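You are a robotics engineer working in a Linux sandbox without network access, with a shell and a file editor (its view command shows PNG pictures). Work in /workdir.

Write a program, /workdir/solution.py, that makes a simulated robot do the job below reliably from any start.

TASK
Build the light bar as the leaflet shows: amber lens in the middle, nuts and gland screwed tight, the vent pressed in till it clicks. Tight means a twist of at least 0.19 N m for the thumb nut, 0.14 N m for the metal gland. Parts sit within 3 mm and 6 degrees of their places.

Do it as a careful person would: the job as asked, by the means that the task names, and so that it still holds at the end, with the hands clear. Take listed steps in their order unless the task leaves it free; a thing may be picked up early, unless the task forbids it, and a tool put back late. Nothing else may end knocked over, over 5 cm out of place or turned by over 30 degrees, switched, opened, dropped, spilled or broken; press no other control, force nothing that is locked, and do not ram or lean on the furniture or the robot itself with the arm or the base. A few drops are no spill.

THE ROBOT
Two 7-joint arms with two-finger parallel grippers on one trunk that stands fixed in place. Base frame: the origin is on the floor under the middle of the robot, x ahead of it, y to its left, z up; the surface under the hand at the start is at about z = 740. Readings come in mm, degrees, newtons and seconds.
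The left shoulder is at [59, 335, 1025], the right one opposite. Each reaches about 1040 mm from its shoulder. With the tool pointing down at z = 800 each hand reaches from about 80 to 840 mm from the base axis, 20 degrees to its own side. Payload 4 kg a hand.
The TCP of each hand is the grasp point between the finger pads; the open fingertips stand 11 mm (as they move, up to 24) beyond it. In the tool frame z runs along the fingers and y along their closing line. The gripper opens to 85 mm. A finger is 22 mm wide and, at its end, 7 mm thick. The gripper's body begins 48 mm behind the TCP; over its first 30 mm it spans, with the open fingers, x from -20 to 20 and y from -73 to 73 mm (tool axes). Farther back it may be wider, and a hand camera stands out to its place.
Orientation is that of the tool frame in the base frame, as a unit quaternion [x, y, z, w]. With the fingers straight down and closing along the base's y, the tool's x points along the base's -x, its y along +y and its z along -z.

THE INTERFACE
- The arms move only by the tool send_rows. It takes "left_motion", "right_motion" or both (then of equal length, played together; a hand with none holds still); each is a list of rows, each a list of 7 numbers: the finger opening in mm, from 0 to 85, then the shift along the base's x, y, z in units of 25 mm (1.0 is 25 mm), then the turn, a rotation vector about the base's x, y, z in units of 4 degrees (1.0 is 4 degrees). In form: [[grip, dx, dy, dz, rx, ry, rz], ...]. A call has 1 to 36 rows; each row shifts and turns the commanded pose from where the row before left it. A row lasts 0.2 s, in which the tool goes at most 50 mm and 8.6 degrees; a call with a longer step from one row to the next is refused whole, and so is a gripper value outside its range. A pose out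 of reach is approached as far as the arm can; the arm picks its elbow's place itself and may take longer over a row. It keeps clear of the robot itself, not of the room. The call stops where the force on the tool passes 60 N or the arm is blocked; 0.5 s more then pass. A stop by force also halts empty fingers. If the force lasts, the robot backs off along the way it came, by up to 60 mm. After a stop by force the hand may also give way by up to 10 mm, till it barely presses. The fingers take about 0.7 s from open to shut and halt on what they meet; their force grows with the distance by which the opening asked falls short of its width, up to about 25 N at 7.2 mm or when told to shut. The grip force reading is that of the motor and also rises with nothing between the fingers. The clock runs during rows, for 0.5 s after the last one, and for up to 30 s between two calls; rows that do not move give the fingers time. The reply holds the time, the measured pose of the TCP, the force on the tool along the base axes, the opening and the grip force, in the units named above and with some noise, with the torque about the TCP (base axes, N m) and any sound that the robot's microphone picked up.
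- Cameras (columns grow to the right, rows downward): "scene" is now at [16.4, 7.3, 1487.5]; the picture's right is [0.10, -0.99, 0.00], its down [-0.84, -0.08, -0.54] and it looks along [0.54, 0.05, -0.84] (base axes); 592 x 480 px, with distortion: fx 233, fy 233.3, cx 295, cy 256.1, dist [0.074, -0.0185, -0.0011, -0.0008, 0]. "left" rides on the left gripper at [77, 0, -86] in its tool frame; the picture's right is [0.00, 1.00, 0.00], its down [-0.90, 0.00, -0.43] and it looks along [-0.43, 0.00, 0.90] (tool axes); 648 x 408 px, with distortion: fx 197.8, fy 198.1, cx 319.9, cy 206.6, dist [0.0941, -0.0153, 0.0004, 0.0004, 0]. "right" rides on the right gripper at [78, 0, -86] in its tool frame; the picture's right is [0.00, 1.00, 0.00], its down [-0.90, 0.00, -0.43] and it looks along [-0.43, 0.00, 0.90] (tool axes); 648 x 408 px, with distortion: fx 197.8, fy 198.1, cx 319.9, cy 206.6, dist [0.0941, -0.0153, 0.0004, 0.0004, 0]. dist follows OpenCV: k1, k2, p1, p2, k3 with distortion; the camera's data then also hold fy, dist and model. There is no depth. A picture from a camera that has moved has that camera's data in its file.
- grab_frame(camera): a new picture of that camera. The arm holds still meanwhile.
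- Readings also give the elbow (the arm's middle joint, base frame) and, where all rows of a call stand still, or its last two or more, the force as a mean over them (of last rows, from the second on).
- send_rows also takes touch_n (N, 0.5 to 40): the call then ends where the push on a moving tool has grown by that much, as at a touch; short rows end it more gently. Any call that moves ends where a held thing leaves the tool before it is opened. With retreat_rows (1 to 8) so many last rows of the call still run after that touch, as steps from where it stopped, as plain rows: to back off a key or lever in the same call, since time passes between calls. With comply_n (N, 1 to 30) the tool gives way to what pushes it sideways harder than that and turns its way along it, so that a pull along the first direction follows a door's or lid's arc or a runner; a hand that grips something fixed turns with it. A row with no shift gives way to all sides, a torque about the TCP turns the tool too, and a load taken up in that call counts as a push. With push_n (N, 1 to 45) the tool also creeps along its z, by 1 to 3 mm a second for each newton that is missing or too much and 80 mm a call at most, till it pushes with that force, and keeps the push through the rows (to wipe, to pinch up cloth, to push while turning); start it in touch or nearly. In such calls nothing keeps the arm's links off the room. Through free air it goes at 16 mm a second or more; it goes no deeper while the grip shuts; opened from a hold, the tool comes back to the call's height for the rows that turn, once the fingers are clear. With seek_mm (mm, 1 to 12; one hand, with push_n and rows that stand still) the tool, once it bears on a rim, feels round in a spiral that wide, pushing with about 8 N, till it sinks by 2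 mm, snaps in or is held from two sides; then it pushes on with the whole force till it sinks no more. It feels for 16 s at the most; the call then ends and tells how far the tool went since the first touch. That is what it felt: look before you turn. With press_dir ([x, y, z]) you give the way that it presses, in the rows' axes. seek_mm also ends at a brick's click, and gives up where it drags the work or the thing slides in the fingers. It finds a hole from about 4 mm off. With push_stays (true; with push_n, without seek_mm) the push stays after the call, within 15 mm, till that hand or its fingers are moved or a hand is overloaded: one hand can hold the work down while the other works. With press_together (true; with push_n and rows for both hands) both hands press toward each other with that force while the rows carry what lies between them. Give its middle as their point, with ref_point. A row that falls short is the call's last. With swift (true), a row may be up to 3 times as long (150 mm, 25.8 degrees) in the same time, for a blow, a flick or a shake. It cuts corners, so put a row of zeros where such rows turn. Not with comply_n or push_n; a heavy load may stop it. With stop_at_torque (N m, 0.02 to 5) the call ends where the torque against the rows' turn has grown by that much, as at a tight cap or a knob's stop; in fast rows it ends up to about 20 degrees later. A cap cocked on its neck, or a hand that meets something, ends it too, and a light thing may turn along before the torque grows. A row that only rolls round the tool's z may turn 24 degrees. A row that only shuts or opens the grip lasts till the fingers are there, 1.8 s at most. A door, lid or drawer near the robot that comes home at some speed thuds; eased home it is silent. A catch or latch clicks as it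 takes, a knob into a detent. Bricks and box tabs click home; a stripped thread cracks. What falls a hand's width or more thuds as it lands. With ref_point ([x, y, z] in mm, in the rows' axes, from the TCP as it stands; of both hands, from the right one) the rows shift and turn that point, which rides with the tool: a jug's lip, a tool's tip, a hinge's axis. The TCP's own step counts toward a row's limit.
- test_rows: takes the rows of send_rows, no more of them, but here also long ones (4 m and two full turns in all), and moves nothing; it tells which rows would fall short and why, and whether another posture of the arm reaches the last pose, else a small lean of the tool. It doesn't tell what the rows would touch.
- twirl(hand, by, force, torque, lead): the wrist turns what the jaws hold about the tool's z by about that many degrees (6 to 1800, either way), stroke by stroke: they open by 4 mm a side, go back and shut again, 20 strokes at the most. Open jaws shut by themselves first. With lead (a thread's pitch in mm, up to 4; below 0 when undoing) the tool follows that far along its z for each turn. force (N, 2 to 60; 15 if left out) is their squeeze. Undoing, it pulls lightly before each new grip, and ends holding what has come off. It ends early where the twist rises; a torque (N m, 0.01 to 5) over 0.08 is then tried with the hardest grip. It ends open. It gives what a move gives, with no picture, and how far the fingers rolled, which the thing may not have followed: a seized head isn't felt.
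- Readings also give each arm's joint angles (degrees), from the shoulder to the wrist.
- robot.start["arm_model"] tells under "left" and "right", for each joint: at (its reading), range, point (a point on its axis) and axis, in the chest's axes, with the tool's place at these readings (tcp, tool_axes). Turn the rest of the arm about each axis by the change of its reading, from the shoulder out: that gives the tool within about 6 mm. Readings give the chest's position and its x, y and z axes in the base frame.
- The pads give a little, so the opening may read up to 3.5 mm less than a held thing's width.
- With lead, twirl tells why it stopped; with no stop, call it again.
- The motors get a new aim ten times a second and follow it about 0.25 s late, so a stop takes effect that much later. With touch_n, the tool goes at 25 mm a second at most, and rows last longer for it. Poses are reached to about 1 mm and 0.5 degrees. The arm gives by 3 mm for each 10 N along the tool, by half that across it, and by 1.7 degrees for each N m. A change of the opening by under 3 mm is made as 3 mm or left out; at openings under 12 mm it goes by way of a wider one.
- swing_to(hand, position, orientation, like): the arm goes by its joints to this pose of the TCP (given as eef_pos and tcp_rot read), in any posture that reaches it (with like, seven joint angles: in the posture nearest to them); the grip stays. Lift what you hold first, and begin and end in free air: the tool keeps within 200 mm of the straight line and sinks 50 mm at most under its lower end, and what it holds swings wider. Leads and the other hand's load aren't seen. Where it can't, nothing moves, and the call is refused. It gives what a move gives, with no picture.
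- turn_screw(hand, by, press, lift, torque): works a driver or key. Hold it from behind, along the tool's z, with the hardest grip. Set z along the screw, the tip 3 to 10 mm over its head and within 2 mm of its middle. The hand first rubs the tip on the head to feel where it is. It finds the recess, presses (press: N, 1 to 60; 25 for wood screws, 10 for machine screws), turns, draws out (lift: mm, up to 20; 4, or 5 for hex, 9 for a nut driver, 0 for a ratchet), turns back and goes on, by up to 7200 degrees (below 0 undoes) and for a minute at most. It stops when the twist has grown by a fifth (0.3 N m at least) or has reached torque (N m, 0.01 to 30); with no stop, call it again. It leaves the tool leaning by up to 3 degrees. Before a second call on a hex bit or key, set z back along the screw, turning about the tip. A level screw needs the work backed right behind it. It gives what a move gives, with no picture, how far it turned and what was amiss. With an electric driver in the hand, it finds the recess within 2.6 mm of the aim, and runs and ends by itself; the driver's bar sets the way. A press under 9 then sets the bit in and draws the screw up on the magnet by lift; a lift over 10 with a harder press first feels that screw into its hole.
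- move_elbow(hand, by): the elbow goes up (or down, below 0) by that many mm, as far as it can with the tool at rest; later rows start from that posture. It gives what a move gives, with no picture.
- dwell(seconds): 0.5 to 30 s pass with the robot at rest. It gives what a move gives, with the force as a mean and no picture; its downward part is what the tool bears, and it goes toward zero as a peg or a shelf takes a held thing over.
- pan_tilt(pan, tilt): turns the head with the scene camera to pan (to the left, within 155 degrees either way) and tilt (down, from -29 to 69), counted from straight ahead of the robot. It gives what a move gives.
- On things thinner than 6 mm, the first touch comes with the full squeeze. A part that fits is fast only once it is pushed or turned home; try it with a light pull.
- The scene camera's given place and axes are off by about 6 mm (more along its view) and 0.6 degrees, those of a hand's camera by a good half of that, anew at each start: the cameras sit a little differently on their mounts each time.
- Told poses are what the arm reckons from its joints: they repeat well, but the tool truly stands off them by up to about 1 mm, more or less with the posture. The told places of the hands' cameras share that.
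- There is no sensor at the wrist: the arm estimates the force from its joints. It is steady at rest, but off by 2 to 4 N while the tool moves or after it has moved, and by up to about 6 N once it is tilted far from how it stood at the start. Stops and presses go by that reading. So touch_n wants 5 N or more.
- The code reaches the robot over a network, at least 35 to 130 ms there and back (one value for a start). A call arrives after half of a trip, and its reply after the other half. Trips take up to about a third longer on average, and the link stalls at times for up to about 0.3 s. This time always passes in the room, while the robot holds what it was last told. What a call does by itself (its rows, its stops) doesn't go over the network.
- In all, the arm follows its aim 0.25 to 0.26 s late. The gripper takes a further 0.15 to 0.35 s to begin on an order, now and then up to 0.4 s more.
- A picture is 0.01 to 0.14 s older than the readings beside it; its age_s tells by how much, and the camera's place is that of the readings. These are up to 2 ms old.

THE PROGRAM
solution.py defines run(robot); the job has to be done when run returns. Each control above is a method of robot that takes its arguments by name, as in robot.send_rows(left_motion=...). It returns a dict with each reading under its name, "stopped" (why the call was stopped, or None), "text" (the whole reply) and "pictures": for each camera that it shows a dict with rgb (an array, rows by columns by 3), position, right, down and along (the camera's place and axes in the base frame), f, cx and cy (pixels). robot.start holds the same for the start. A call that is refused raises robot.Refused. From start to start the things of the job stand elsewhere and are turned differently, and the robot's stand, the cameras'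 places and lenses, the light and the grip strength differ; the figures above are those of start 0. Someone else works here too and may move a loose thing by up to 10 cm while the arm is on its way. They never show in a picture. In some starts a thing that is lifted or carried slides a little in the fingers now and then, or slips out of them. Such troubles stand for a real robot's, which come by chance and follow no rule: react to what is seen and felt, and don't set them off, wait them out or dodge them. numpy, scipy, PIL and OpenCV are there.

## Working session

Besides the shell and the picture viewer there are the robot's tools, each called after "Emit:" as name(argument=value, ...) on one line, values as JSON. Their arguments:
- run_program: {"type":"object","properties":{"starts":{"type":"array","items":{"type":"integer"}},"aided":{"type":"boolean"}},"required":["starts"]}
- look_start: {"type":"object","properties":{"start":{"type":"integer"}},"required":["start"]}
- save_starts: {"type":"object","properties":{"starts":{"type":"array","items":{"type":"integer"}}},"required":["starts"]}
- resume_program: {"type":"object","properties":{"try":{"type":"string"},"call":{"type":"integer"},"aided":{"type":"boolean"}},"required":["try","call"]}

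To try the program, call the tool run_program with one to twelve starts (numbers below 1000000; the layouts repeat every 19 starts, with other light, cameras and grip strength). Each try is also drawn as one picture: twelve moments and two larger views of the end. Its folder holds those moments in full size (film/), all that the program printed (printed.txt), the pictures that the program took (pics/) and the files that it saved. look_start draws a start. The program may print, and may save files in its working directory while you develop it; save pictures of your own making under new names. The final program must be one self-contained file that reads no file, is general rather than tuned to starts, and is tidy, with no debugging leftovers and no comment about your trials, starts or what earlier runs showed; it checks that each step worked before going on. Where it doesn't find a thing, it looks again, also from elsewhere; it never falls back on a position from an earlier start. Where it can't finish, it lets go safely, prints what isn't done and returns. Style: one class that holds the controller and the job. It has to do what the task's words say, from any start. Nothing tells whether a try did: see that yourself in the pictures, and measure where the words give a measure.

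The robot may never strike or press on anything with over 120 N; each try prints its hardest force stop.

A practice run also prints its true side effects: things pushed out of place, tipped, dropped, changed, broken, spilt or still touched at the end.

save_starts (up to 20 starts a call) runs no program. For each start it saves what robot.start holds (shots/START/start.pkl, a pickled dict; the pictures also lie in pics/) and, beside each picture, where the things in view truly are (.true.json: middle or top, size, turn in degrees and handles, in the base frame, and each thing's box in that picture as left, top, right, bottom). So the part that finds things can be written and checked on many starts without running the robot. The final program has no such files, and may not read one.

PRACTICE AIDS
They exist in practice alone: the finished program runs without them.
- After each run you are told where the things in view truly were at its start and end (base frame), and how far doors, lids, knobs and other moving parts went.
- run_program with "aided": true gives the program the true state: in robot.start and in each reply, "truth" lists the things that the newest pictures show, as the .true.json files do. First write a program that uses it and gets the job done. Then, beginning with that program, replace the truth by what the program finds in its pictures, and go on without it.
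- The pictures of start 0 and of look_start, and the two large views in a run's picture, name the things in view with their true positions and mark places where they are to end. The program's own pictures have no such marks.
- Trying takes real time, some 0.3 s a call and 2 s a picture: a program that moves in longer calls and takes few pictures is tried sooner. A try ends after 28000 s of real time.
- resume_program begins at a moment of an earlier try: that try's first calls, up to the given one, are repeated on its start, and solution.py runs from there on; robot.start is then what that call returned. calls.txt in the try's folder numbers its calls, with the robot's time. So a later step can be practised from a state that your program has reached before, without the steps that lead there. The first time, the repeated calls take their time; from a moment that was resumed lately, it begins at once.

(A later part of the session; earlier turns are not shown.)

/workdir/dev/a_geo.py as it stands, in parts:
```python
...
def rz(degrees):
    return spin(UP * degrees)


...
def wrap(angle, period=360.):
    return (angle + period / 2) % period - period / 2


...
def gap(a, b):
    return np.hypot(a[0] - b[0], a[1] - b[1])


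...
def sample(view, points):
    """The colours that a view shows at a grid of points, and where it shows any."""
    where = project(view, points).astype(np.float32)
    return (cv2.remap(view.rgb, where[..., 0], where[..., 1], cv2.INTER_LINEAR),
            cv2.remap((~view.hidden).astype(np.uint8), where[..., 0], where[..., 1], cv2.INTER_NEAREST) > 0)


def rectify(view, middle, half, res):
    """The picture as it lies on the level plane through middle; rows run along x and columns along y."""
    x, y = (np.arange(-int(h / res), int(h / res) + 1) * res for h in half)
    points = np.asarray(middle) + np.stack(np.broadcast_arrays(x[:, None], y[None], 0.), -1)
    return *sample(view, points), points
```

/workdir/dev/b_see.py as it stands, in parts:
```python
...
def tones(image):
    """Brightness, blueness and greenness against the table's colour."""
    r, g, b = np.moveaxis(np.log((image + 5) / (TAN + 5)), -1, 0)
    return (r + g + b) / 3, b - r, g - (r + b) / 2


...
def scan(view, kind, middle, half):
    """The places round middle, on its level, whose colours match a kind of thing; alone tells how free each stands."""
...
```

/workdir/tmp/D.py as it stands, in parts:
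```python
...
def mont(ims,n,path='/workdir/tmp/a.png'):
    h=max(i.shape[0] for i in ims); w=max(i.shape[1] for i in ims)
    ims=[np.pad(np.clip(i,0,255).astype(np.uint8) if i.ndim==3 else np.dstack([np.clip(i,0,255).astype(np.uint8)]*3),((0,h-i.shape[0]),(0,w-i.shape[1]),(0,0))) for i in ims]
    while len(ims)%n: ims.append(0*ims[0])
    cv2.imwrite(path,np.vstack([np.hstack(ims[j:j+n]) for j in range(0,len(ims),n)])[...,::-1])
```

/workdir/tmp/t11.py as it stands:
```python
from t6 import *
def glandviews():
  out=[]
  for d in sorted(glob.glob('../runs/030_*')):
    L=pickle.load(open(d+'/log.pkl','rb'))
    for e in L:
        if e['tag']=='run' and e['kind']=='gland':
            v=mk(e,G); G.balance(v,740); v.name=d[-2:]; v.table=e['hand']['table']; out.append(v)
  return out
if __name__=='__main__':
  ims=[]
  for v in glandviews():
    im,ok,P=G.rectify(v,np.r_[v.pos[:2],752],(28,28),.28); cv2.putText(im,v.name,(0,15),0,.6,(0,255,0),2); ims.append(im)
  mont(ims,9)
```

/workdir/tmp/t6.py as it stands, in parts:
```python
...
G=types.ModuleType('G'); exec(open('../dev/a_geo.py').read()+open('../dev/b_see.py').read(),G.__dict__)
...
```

View /workdir/tmp/a.png

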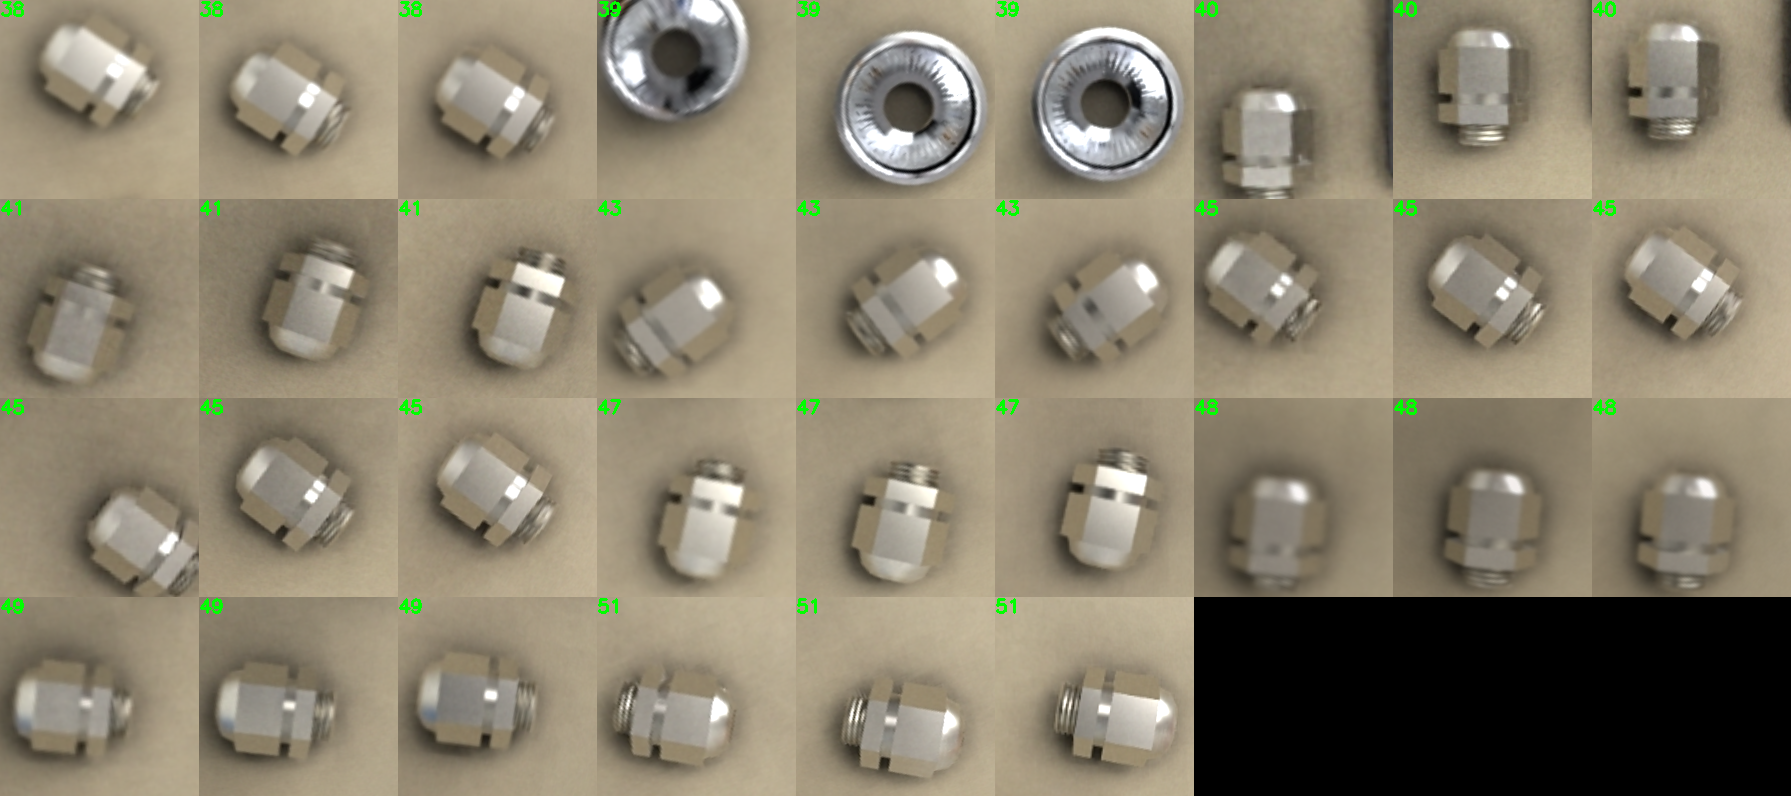

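```bash
cd /workdir/tmp && cat > t12.py <<'E'
from t11 import *
from scipy import ndimage
def pattern(view,middle):
    image,valid,points=G.rectify(view,middle+G.UP*18,(30,30),.6)
    light,blue,_=G.tones(image)
    x,y=np.mgrid[-36:37,-36:37]*.6
    best=[]
    for yaw in np.arange(0,360,4.):
        c,s=np.cos(np.radians(yaw)),np.sin(np.radians(yaw)); u,w=c*x+s*y,abs(c*y-s*x)
        tot=0
        for ch,boxes in ((blue,[(4,-10,12,0,6.5),(-2,-10,12,8,12),(-1,18,21,0,7),(-1,-21,-18,0,7)]),
                         (light,[(-1,-5.5,-3,7,12),(.5,-9.5,-6.5,7,12),(.5,-2,2,7,12),(.5,10,14,0,7),(-.5,-15,-11,0,12)])):
            K=np.zeros(u.shape,np.float32)
            for wt,a,b,lo,hi in boxes:
                m=(u>=a)&(u<=b)&(w>=lo)&(w<=hi); K+=wt*m/m.sum()
            tot=tot+cv2.filter2D(np.clip(ch,-.6,.4).astype(np.float32),-1,K)
        p=np.unravel_index(tot.argmax(),tot.shape); best.append((tot[p],yaw,points[p]))
    b=max(best,key=lambda a:a[0]); o=max([a for a in best if abs(G.wrap(a[1]-b[1]))>90],key=lambda a:a[0])
    return b,o[0]
ims=[]
for v in glandviews():
    F=G.scan(v,'gland',np.r_[v.pos[:2],v.table],60)
    c=F[0].pos if F else np.r_[v.pos[:2],v.table]
    (sc,yaw,p),o=pattern(v,c)
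    print(v.name,len(F),round(F[0].alone,2) if F else 0,'d %.1f'%G.gap(p,c),p[:2].round(1),yaw,'%.2f %.2f'%(sc,o))
    u=np.mgrid[-22:22:.25,-18:18:.25]; P=p+np.stack([u[0],u[1],0*u[0]],-1)@G.rz(yaw).T
    im=G.sample(v,P)[0]; im[[24,48,88,128,152],::6]=(255,0,0); cv2.putText(im,v.name,(0,15),0,.6,(0,255,0),2); ims.append(im)
mont(ims,12)
E
python3 t12.py
```

```text
38 1 1.0 d 2.5 [ 449.3 -248.1] 236.0 1.17 0.95
38 2 0.98 d 4.6 [ 449.1 -248.4] 236.0 1.16 0.86
38 1 1.0 d 3.2 [ 449.5 -248.7] 236.0 1.17 0.85
39 1 0.72 d 9.7 [625.1  40.6] 76.0 1.18 1.17
39 1 0.8 d 11.5 [638.8  52.1] 180.0 1.15 1.11
39 1 0.76 d 10.5 [637.7  51.6] 180.0 1.14 1.12
40 2 0.99 d 4.9 [ 724.9 -281.3] 172.0 1.06 1.03
40 1 1.0 d 4.9 [ 724.8 -281.3] 176.0 1.08 0.86
40 1 1.0 d 5.4 [ 724.5 -281.2] 176.0 1.15 0.82
41 1 0.99 d 7.3 [ 523.  -488.9] 340.0 1.07 0.75
41 1 1.0 d 2.5 [ 522.9 -489.3] 340.0 1.08 0.92
41 1 0.97 d 2.2 [ 522.3 -489.3] 344.0 1.11 1.04
43 1 1.0 d 4.8 [ 466.5 -332.7] 128.0 1.14 0.72
43 1 0.99 d 1.7 [ 466.3 -332.8] 128.0 1.20 0.69
43 1 0.97 d 2.2 [ 466.7 -332.7] 128.0 1.25 0.68
45 2 0.99 d 5.5 [ 486.9 -397.5] 232.0 1.15 0.79
45 2 0.98 d 5.7 [ 486.8 -397.6] 232.0 1.12 0.80
45 1 0.99 d 4.4 [ 487.2 -397.8] 232.0 1.13 0.80
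45 1 0.99 d 2.5 [ 486.7 -397.1] 232.0 1.10 0.88
45 2 0.98 d 5.5 [ 487.2 -397.7] 232.0 1.10 0.79
45 1 0.98 d 3.8 [ 487. -398.] 232.0 1.14 0.80
47 1 1.0 d 3.1 [ 479.  -175.1] 348.0 1.13 0.96
47 1 1.0 d 3.6 [ 479.1 -175. ] 348.0 1.13 0.92
47 1 0.98 d 3.2 [ 479.1 -175.3] 348.0 1.15 1.00
48 2 0.94 d 8.7 [ 551.2 -502.6] 172.0 1.03 0.76
48 2 0.95 d 5.9 [ 550.6 -502.8] 172.0 1.02 0.79
48 2 0.98 d 7.3 [ 551.  -502.3] 172.0 1.10 0.93
49 2 0.95 d 4.8 [ 752.6 -232.6] 264.0 1.21 0.92
49 2 0.96 d 4.2 [ 752.7 -233.3] 264.0 1.16 0.90
49 2 0.97 d 6.1 [ 752.8 -233. ] 264.0 1.20 0.91
51 1 1.0 d 5.7 [ 421.1 -189.1] 84.0 1.21 0.74
51 1 1.0 d 5.7 [ 421. -189.] 80.0 1.24 0.79
51 1 1.0 d 3.2 [ 420.8 -189. ] 80.0 1.28 0.74
```

View /workdir/tmp/a.png

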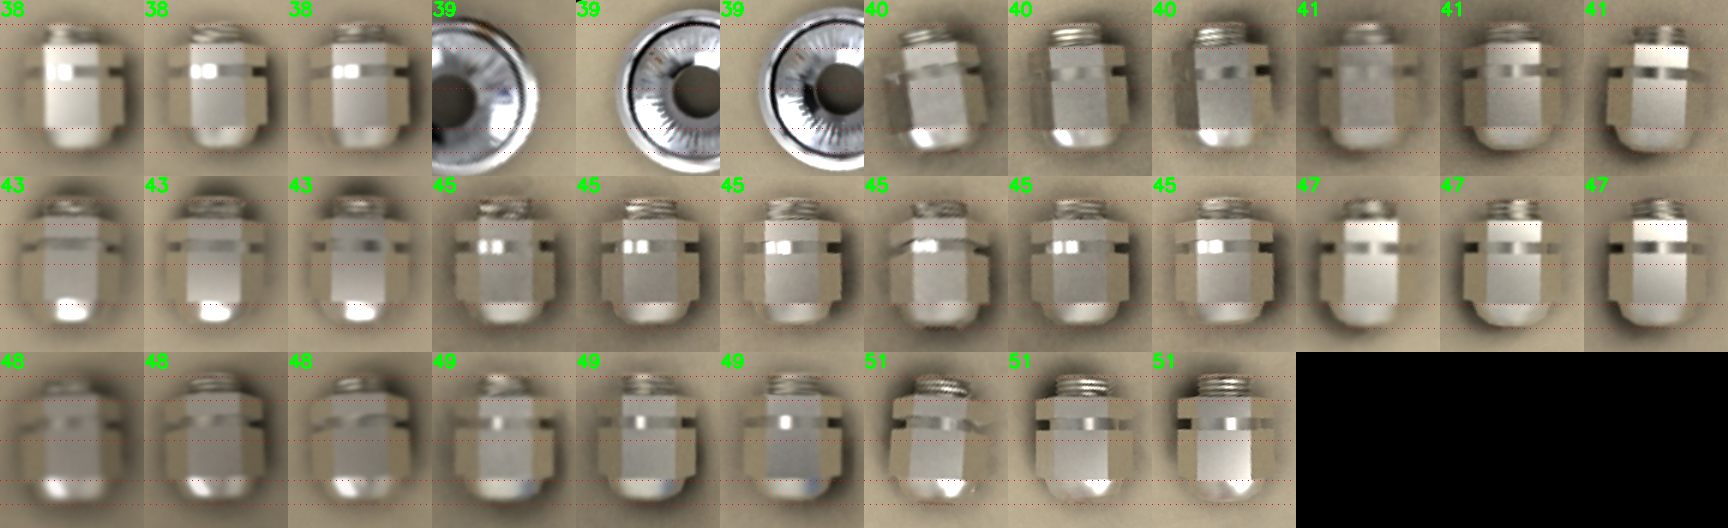

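```bash
cd /workdir && ls dev dev/old tmp && cat dev/a_geo.py
```

```text
dev:
a_geo.py
b_see.py
c_job.py
core.py
d_data.py
old
z_dbg.py
z_gland.py

dev/old:
core.py
e1.py
e10.py
e11.py
e12.py
e13.py
e14.py
e15.py
e16.py
e2.py
e3.py
e4.py
e5.py
e6.py
e7.py
e8.py
e9.py
exp.py

tmp:
D.py
a.png
b.png
base_left.npy
base_right.npy
c.png
cal1.py
cal_left.npy
cal_right.npy
cam.py
fit.py
lib0.py
m0.png
m18.png
m9.png
meas1.py
meas2.py
meas3.py
meas4.py
meas5.py
mont.py
reach.py
show.py
t1.py
t10.py
t11.py
t12.py
t2.py
t3.py
t4.py
t5.py
t6.py
t7.py
t8.py
t9.py
import itertools
from types import SimpleNamespace as Item

import cv2
import numpy as np
from scipy import ndimage
from scipy.optimize import least_squares
from scipy.spatial.transform import Rotation

UP = np.array([0., 0., 1.])
FLAT = np.array([1., 1., 0.])
CAMERA_AT = np.array([77., 0., -86.])
WRIST_AT = np.array([0., 0., -309.5])
SHOULDERS = {'left': np.array([59., 335., 1025.]), 'right': np.array([59., -335., 1025.])}


def spin(vector):
    return Rotation.from_rotvec(np.radians(vector)).as_matrix()


def rz(degrees):
    return spin(UP * degrees)


def angles(matrix):
    return np.degrees(Rotation.from_matrix(matrix).as_rotvec())


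def wrap(angle, period=360.):
    return (angle + period / 2) % period - period / 2


def bearing(vector):
    return np.degrees(np.arctan2(vector[1], vector[0]))


def gap(a, b):
    return np.hypot(a[0] - b[0], a[1] - b[1])


def tool(yaw, lean=0., tilt=0.):
    """Fingers down, camera on the side that yaw points to. lean swings the fingers toward that side, tilt across it."""
    return rz(yaw) @ np.diag([1., -1., -1.]) @ spin([0, lean, 0]) @ spin([tilt, 0, 0])


def heading(rot):
    return bearing(np.cross(UP, rot[:, 1]))


def tip_reach(opening):
    """How far the fingertips stand beyond the TCP."""
    return np.sqrt(57.15 ** 2 - (opening / 2 - 5) ** 2) - 32.3


def project(view, points):
    local = (np.asarray(points, float) - view.pos) @ view.rot.T
    depth = np.maximum(local[..., 2], 1e-3)
    x, y = local[..., 0] / depth, local[..., 1] / depth
    r2 = x * x + y * y
    k1, k2, p1, p2, k3 = view.dist
    gain = 1 + r2 * (k1 + r2 * (k2 + r2 * k3))
    pixels = np.stack([view.f * (x * gain + 2 * p1 * x * y + p2 * (r2 + 2 * x * x)) + view.cx,
                       view.fy * (y * gain + p1 * (r2 + 2 * y * y) + 2 * p2 * x * y) + view.cy], -1)
    pixels[(depth < 1) | (r2 > 3.6)] = -1e4
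    return pixels


def remount(view, error):
    """The view as seen from a camera that is shifted and turned on its mount."""
    return Item(**{**vars(view), 'pos': view.pos + view.rot.T @ error[:3], 'rot': spin(error[3:6]).T @ view.rot})


def finger_mask(view, hand):
    """The pixels that the gripper covers."""
    half, tip = hand.width / 2, tip_reach(hand.width)
    links = [[(11, half, tip), (11, half + 8, tip), (11, half, tip - 38), (11, half + 8, tip - 38)],
             [(11, half + 12, tip - 33), (13, half + 31, tip - 46), (13, half + 31, tip - 56), (20, half + 2, tip - 42)],
             [(20, half + 2, tip - 42), (20, half + 13, tip - 42), (20, 7, -66), (20, 22, -66)],
             [(13, half + 31, tip - 46), (13, half + 15, tip - 46), (13, 40, -72), (13, 70, -72), (13, 76, -50)],
             [(22, 0, -52), (22, 24, -52), (30, 0, -68), (30, 30, -68)]]
    mask = np.zeros(view.rgb.shape[:2], np.uint8)
    for link in links:
        for side in (1, -1):
            corners = np.array([(a * x, side * y, z) for x, y, z in link for a in (1, -1)])
            between = np.linspace(corners[:, None], corners[None], 7).reshape(-1, 3)
            pixels = project(view, hand.pos + between @ hand.rot.T)
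            cv2.fillConvexPoly(mask, cv2.convexHull(pixels[pixels[:, 0] > -1e3].astype(np.int32)), 1)
    return cv2.dilate(mask, np.ones((5, 5), np.uint8)) > 0


def ring(radius, z, tint, at=(0, 0), wall=0):
    """A round edge. tint weighs the colours so that they rise outward; wall is 1 where a wall hangs from its outside."""
    phase = np.linspace(0, 2 * np.pi, max(20, int(radius * 3)), endpoint=False)
    out = np.c_[np.cos(phase), np.sin(phase), 0 * phase]
    return Item(points=np.array([*at, z]) + radius * out, normals=out, tint=tint, wall=wall)


def frame(length, width, z, tint, corner=3., step=2., wall=0, at=(0, 0)):
    """A rectangular edge, like ring."""
    points, normals = [], []
    for axis, (half, side) in enumerate(((length / 2, width / 2), (width / 2, length / 2))):
        along = np.linspace(corner - side, side - corner, max(3, int(2 * (side - corner) / step)))
        for sign in (1, -1):
            out = np.eye(3)[axis] * sign
            points.append(np.array([*at, z]) + half * out + along[:, None] * np.eye(3)[1 - axis])
            normals.append(np.tile(out, (len(along), 1)))
    return Item(points=np.vstack(points), normals=np.vstack(normals), tint=tint, wall=wall)


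def find_edges(view, edge, pos, rot, reach):
    """Looks across a model edge for the colour step that belongs to it."""
    points, normals = edge.points @ rot.T + pos, edge.normals @ rot.T
    pixels = project(view, points)
    along = project(view, points + .1 * np.cross(rot[:, 2], normals)) - pixels
    across = along[:, ::-1] * [1, -1] / (np.linalg.norm(along, axis=1, keepdims=True) + 1e-12)
    across *= np.sign(np.sum((project(view, points + .1 * normals) - pixels) * across, 1))[:, None]
    steps = np.arange(-reach - 2, reach + 2.01, .25)
    where = (pixels[:, None] + across[:, None] * steps[None, :, None]).astype(np.float32)
    colours = cv2.remap(view.rgb, where[..., 0], where[..., 1], cv2.INTER_CUBIC, borderMode=cv2.BORDER_REPLICATE)
    slopes = ndimage.gaussian_filter1d(colours, 3., axis=1, order=1, mode='nearest') * 4
    slope = np.linalg.norm(slopes, axis=2) / 1.7 if edge.tint is None else slopes @ np.array(edge.tint, float)
    best = np.argmax(slope[:, 8:-8], 1) + 8
    before, peak, after = (slope[np.arange(len(best)), best + k] for k in (-1, 0, 1))
    shift = steps[best] + .125 * np.clip((before - after) / np.minimum(before - 2 * peak + after, -1e-9), -2, 2)
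    size = np.array(view.rgb.shape[1::-1])
    spot = np.clip(pixels, 0, size - 1).astype(int)
    seen = np.all((pixels > 5) & (pixels < size - 6), 1) & ~view.hidden[spot[:, 1], spot[:, 0]]
    seen &= np.sum((view.pos - points) * normals, 1) * edge.wall < 6
    good = seen & (peak > 3) & (peak >= np.maximum(before, after))
    return Item(view=view, points=edge.points[good], pixels=(pixels + across * shift[:, None])[good],
                across=across[good], tried=seen.sum())


def misfit(found, pos, rot, view=None):
    return np.sum((project(view or found.view, found.points @ rot.T + pos) - found.pixels) * found.across, 1)


def fit(view, model, pos, rot, slack, reaches=(4, 2, 1.5)):
    """Fits a model's edges to a view. slack: how far it may stand from pos and rot, along and about its own axes."""
    slack, pos, x = np.maximum(slack, .01), np.array(pos, float), np.zeros(6)

    def pose(x):
        return pos + rot @ x[:3], rot @ spin(x[3:])

    def errors(x):
        place = pose(x)
        return np.concatenate([misfit(edge, *place) for edge in found] + [x / slack])

    for reach in reaches:
        found = [find_edges(view, edge, *pose(x), reach) for edge in model]
        answer = least_squares(errors, x, loss='cauchy', f_scale=max(.5, reach / 4), max_nfev=25, xtol=1e-4, ftol=1e-4)
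        x = answer.x
    hits = np.sum(np.abs(answer.fun[:-6]) < .8)
    pos, rot = pose(x)
    return Item(pos=pos, rot=rot, yaw=bearing(rot[:, 0]), found=found, hits=hits,
                share=hits / max(1, sum(edge.tried for edge in found)))


def sample(view, points):
    """The colours that a view shows at a grid of points, and where it shows any."""
    where = project(view, points).astype(np.float32)
    return (cv2.remap(view.rgb, where[..., 0], where[..., 1], cv2.INTER_LINEAR),
            cv2.remap((~view.hidden).astype(np.uint8), where[..., 0], where[..., 1], cv2.INTER_NEAREST) > 0)


def rectify(view, middle, half, res):
    """The picture as it lies on the level plane through middle; rows run along x and columns along y."""
    x, y = (np.arange(-int(h / res), int(h / res) + 1) * res for h in half)
    points = np.asarray(middle) + np.stack(np.broadcast_arrays(x[:, None], y[None], 0.), -1)
    return *sample(view, points), points
```

```bash
cd /workdir && cat dev/b_see.py
```

```text
TAN = np.array([170., 157., 131.])
RED, BLUE, WARM, LIGHT = np.array([[1., -1, 0], [0, 0, 1], [1, 0, -1], [.6, .6, .6]])
STUDS = [(a * 124.85, b * 28.) for a in (1, -1) for b in (1, -1)]
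GLAND_HOLE, VENT_HOLE = (146.7, 20.1), (146.7, -21.9)


def tones(image):
    """Brightness, blueness and greenness against the table's colour."""
    r, g, b = np.moveaxis(np.log((image + 5) / (TAN + 5)), -1, 0)
    return (r + g + b) / 3, b - r, g - (r + b) / 2


def balance(view, level):
    """Takes the camera's cast and exposure out of a picture by the table, the warmest wide area in it."""
    image, valid, _ = rectify(view, (620, 0, level), (220, 550), 6)
    pixels = image[valid]
    _, blue, green = tones(pixels)
    plain = np.abs(green - np.median(green)) < .12
    cast = np.percentile(blue[plain], 20)
    for _ in range(4):
        table = plain & (np.abs(blue - cast) < .08)
        cast = np.median(blue[table])
    view.rgb = (view.rgb * TAN / np.median(pixels[table], 0)).astype(np.float32)


def classes(image, res):
    light, blue, green = tones(image)
    grey, warm = (blue > .12) & (blue < .5), (blue < -.3) & (green > .03)
    white, dark, lemon = grey & (light > .12), grey & (light < -.5), green > .3 - blue / 12
    span = cv2.morphologyEx(light, cv2.MORPH_GRADIENT, np.ones((2 * int(2.5 / res) + 1,) * 2))
    return dict(table=(np.abs(blue) < .11) & (light + 2 * blue < .33) & (light > -.6), busy=span > .25, grey=grey,
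                white=white, dim=grey & (light < -.25), metal=grey & ~dark, blue=blue > .55, warm=warm,
                yellow=warm & lemon & (blue < -.6), amber=warm & ~lemon & (blue < -.9), red=(blue < -.3) & (green < -.1))


# size: length, width and height of the face that is looked for. period: its symmetry in degrees, 0 if round.
# looks: (colour, least share, most share) in a band so many mm inside the outline. edges: the model to fit.
KINDS = dict(
    base=Item(size=(345.6, 85.2, 23.5), period=360, share=.55, looks={(4, 50): [('metal', .75, 1)], (-24, -8): [('metal', 0, .4)]},
              edges=[frame(345.6, 85.2, 23.5, WARM, 3, 5, 1), ring(7.85, 23.5, LIGHT, GLAND_HOLE),
                     ring(5.55, 23.5, LIGHT, VENT_HOLE)]),
    gasket=Item(size=(281.7, 84., 4.), period=180, share=.6, looks={(2, 15): [('red', .6, 1)]},
                edges=[frame(281.7, 84., 4, -RED, 8, 4, 1), frame(193.2, 49.4, 4, RED, 3, 4, -1)]
                + [ring(3.05, 4, RED, at) for at in STUDS]),
    hood=Item(size=(281.7, 84., 5.), period=180, share=.6, looks={(1, 8): [('dim', .6, 1)], (22, 50): [('dim', 0, .5)]},
              edges=[frame(281.7, 84., 5, LIGHT, 8, 4, 1)] + [ring(3.1, 5, LIGHT, at) for at in STUDS]),
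    driver=Item(size=(35.6, 26.6, 22.), period=180, share=.7, looks={(5, 20): [('white', .45, 1)], (-3, 5): [('blue', .15, 1)]},
                edges=[frame(31.3, 20.3, 22.4, (-1, 0, 0), 2, 1.5), frame(35.6, 26.6, 22, WARM, 3, 2, 1)]),
    module=Item(size=(38.1, 38.1, 9.2), period=180, share=.7, looks={(2, 20): [('white', .45, .88), ('warm', .025, .25)]},
                edges=[frame(38.1, 38.1, 9.2, -BLUE, 4, 2, 1), ring(9.9, 9.2, BLUE), ring(1.9, 9.2, BLUE, (14, 14)),
                       ring(1.9, 9.2, BLUE, (-14, -14))]),
    cup=Item(size=(38., 38., 24.8), period=0, share=.42,
             looks={(2, 20): [('grey', .72, 1), ('busy', .55, 1), ('white', 0, .48), ('warm', 0, .04), ('blue', 0, .02)]},
             edges=[ring(7.4, 1.5, LIGHT), ring(17., 24.8, LIGHT), ring(19., 24., WARM)]),
    flood=Item(size=(38., 38., 14.3), period=0, share=.7, looks={(3, 20): [('white', .85, 1), ('busy', 0, .2)], (-12, -4): [('white', 0, .3)]},
               edges=[ring(19., 14.3, -BLUE, wall=1)]),
    amber=Item(size=(38., 38., 14.3), period=0, share=.7, looks={(2, 20): [('amber', .22, 1), ('warm', .4, 1), ('grey', 0, .15)]},
               edges=[ring(19., 14.3, -WARM, wall=1)]),
    nut=Item(size=(24., 24., 18.8), period=0, share=.5, looks={(2, 12): [('dim', .85, 1)], (5, 12): [('busy', 0, .3)], (-12, -4): [('dim', 0, .35)]},
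             edges=[ring(12., 18.8, LIGHT, wall=1)]),
    vent=Item(size=(18., 18., 20.), period=0, share=.6, looks={(2, 9): [('yellow', .6, 1)]}, edges=[ring(9., 20., -WARM, wall=1)]),
    gland=Item(size=(28., 28., 18.), period=0, share=.5,
               looks={(3, 14): [('metal', .15, 1), ('dim', 0, .25), ('warm', 0, .1)], (6, 14): [('busy', .6, 1)],
                      (-14, -7): [('grey', 0, .12)]}, edges=[]))


def outside(kind, x, y):
    """How far points of a thing's own frame lie outside its outline."""
    length, width, _ = KINDS[kind].size
    return np.maximum(abs(x) - length / 2, abs(y) - width / 2) if length > 100 else np.hypot(x, y) - length / 2


def scan(view, kind, middle, half):
    """The places round middle, on its level, whose colours match a kind of thing; alone tells how free each stands."""
    spec = KINDS[kind]
    long = spec.size[0] > 100
    res = 4. if long else 2. if half > 150 else 1.25
    image, valid, points = rectify(view, middle + UP * spec.size[2], (half, half), res)
    masks = classes(image, res)
    reach = int((np.hypot(*spec.size[:2]) / 2 + 25) / res)
    x, y = np.mgrid[-reach:reach + 1, -reach:reach + 1] * res
    best, yaws, alone = np.zeros((3, *valid.shape))
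    for yaw in np.arange(0, 180, 3) if long else [0.]:
        c, s = np.cos(np.radians(yaw)), np.sin(np.radians(yaw))
        depth, score = -outside(kind, c * x + s * y, c * y - s * x), np.ones(valid.shape)
        for (start, end), colours in {**spec.looks, (-13, -5): [('table', .2, 1)]}.items():
            band = np.float32((depth >= start) & (depth <= end))
            seen, *hits = (cv2.filter2D(np.float32(mask), -1, band / band.sum(), borderType=cv2.BORDER_CONSTANT)
                           for mask in [valid] + [valid & masks[colour[0]] for colour in colours])
            score *= seen > (.6 if long or start < 0 else .9)
            for hit, (_, least, most) in zip(hits, colours):
                share = hit / np.maximum(seen, .01)
                score *= (share > least - .001) * (share < most + .001) * (1 + share * (least > 0))
        better = score > best
        best[better], yaws[better], alone[better] = score[better], yaw, share[better]
    finds = []
    while best.max() > 0:
        peak = np.unravel_index(best.argmax(), best.shape)
        near = np.linalg.norm(points - points[peak], axis=2) < spec.size[0] * .8
        spot = points[near & (best > best[peak] * .98)].mean(0)
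        finds.append(Item(kind=kind, pos=spot - UP * spec.size[2], yaw=yaws[peak], alone=alone[peak]))
        best[near] = 0
    return finds


def measure(view, thing, loose=6.):
    """The pose of a thing that was seen roughly, or None where its edges aren't there."""
    spec = KINDS[thing.kind]
    if spec.size[0] > 100:
        yaws, reaches = thing.yaw + np.arange(0, spec.period, 180), (9, 4, 2, 1.5)
    else:
        yaws, reaches = np.arange(0, spec.period, 22.5) if spec.period else [0], (4, 2.5, 1.5)
    fits = [fit(view, spec.edges, thing.pos, rz(yaw), (loose, loose, .5, 0, 0, 15 * bool(spec.period)), reaches) for yaw in yaws]
    best = max(fits, key=lambda each: each.share)
    return Item(kind=thing.kind, **vars(best))
```

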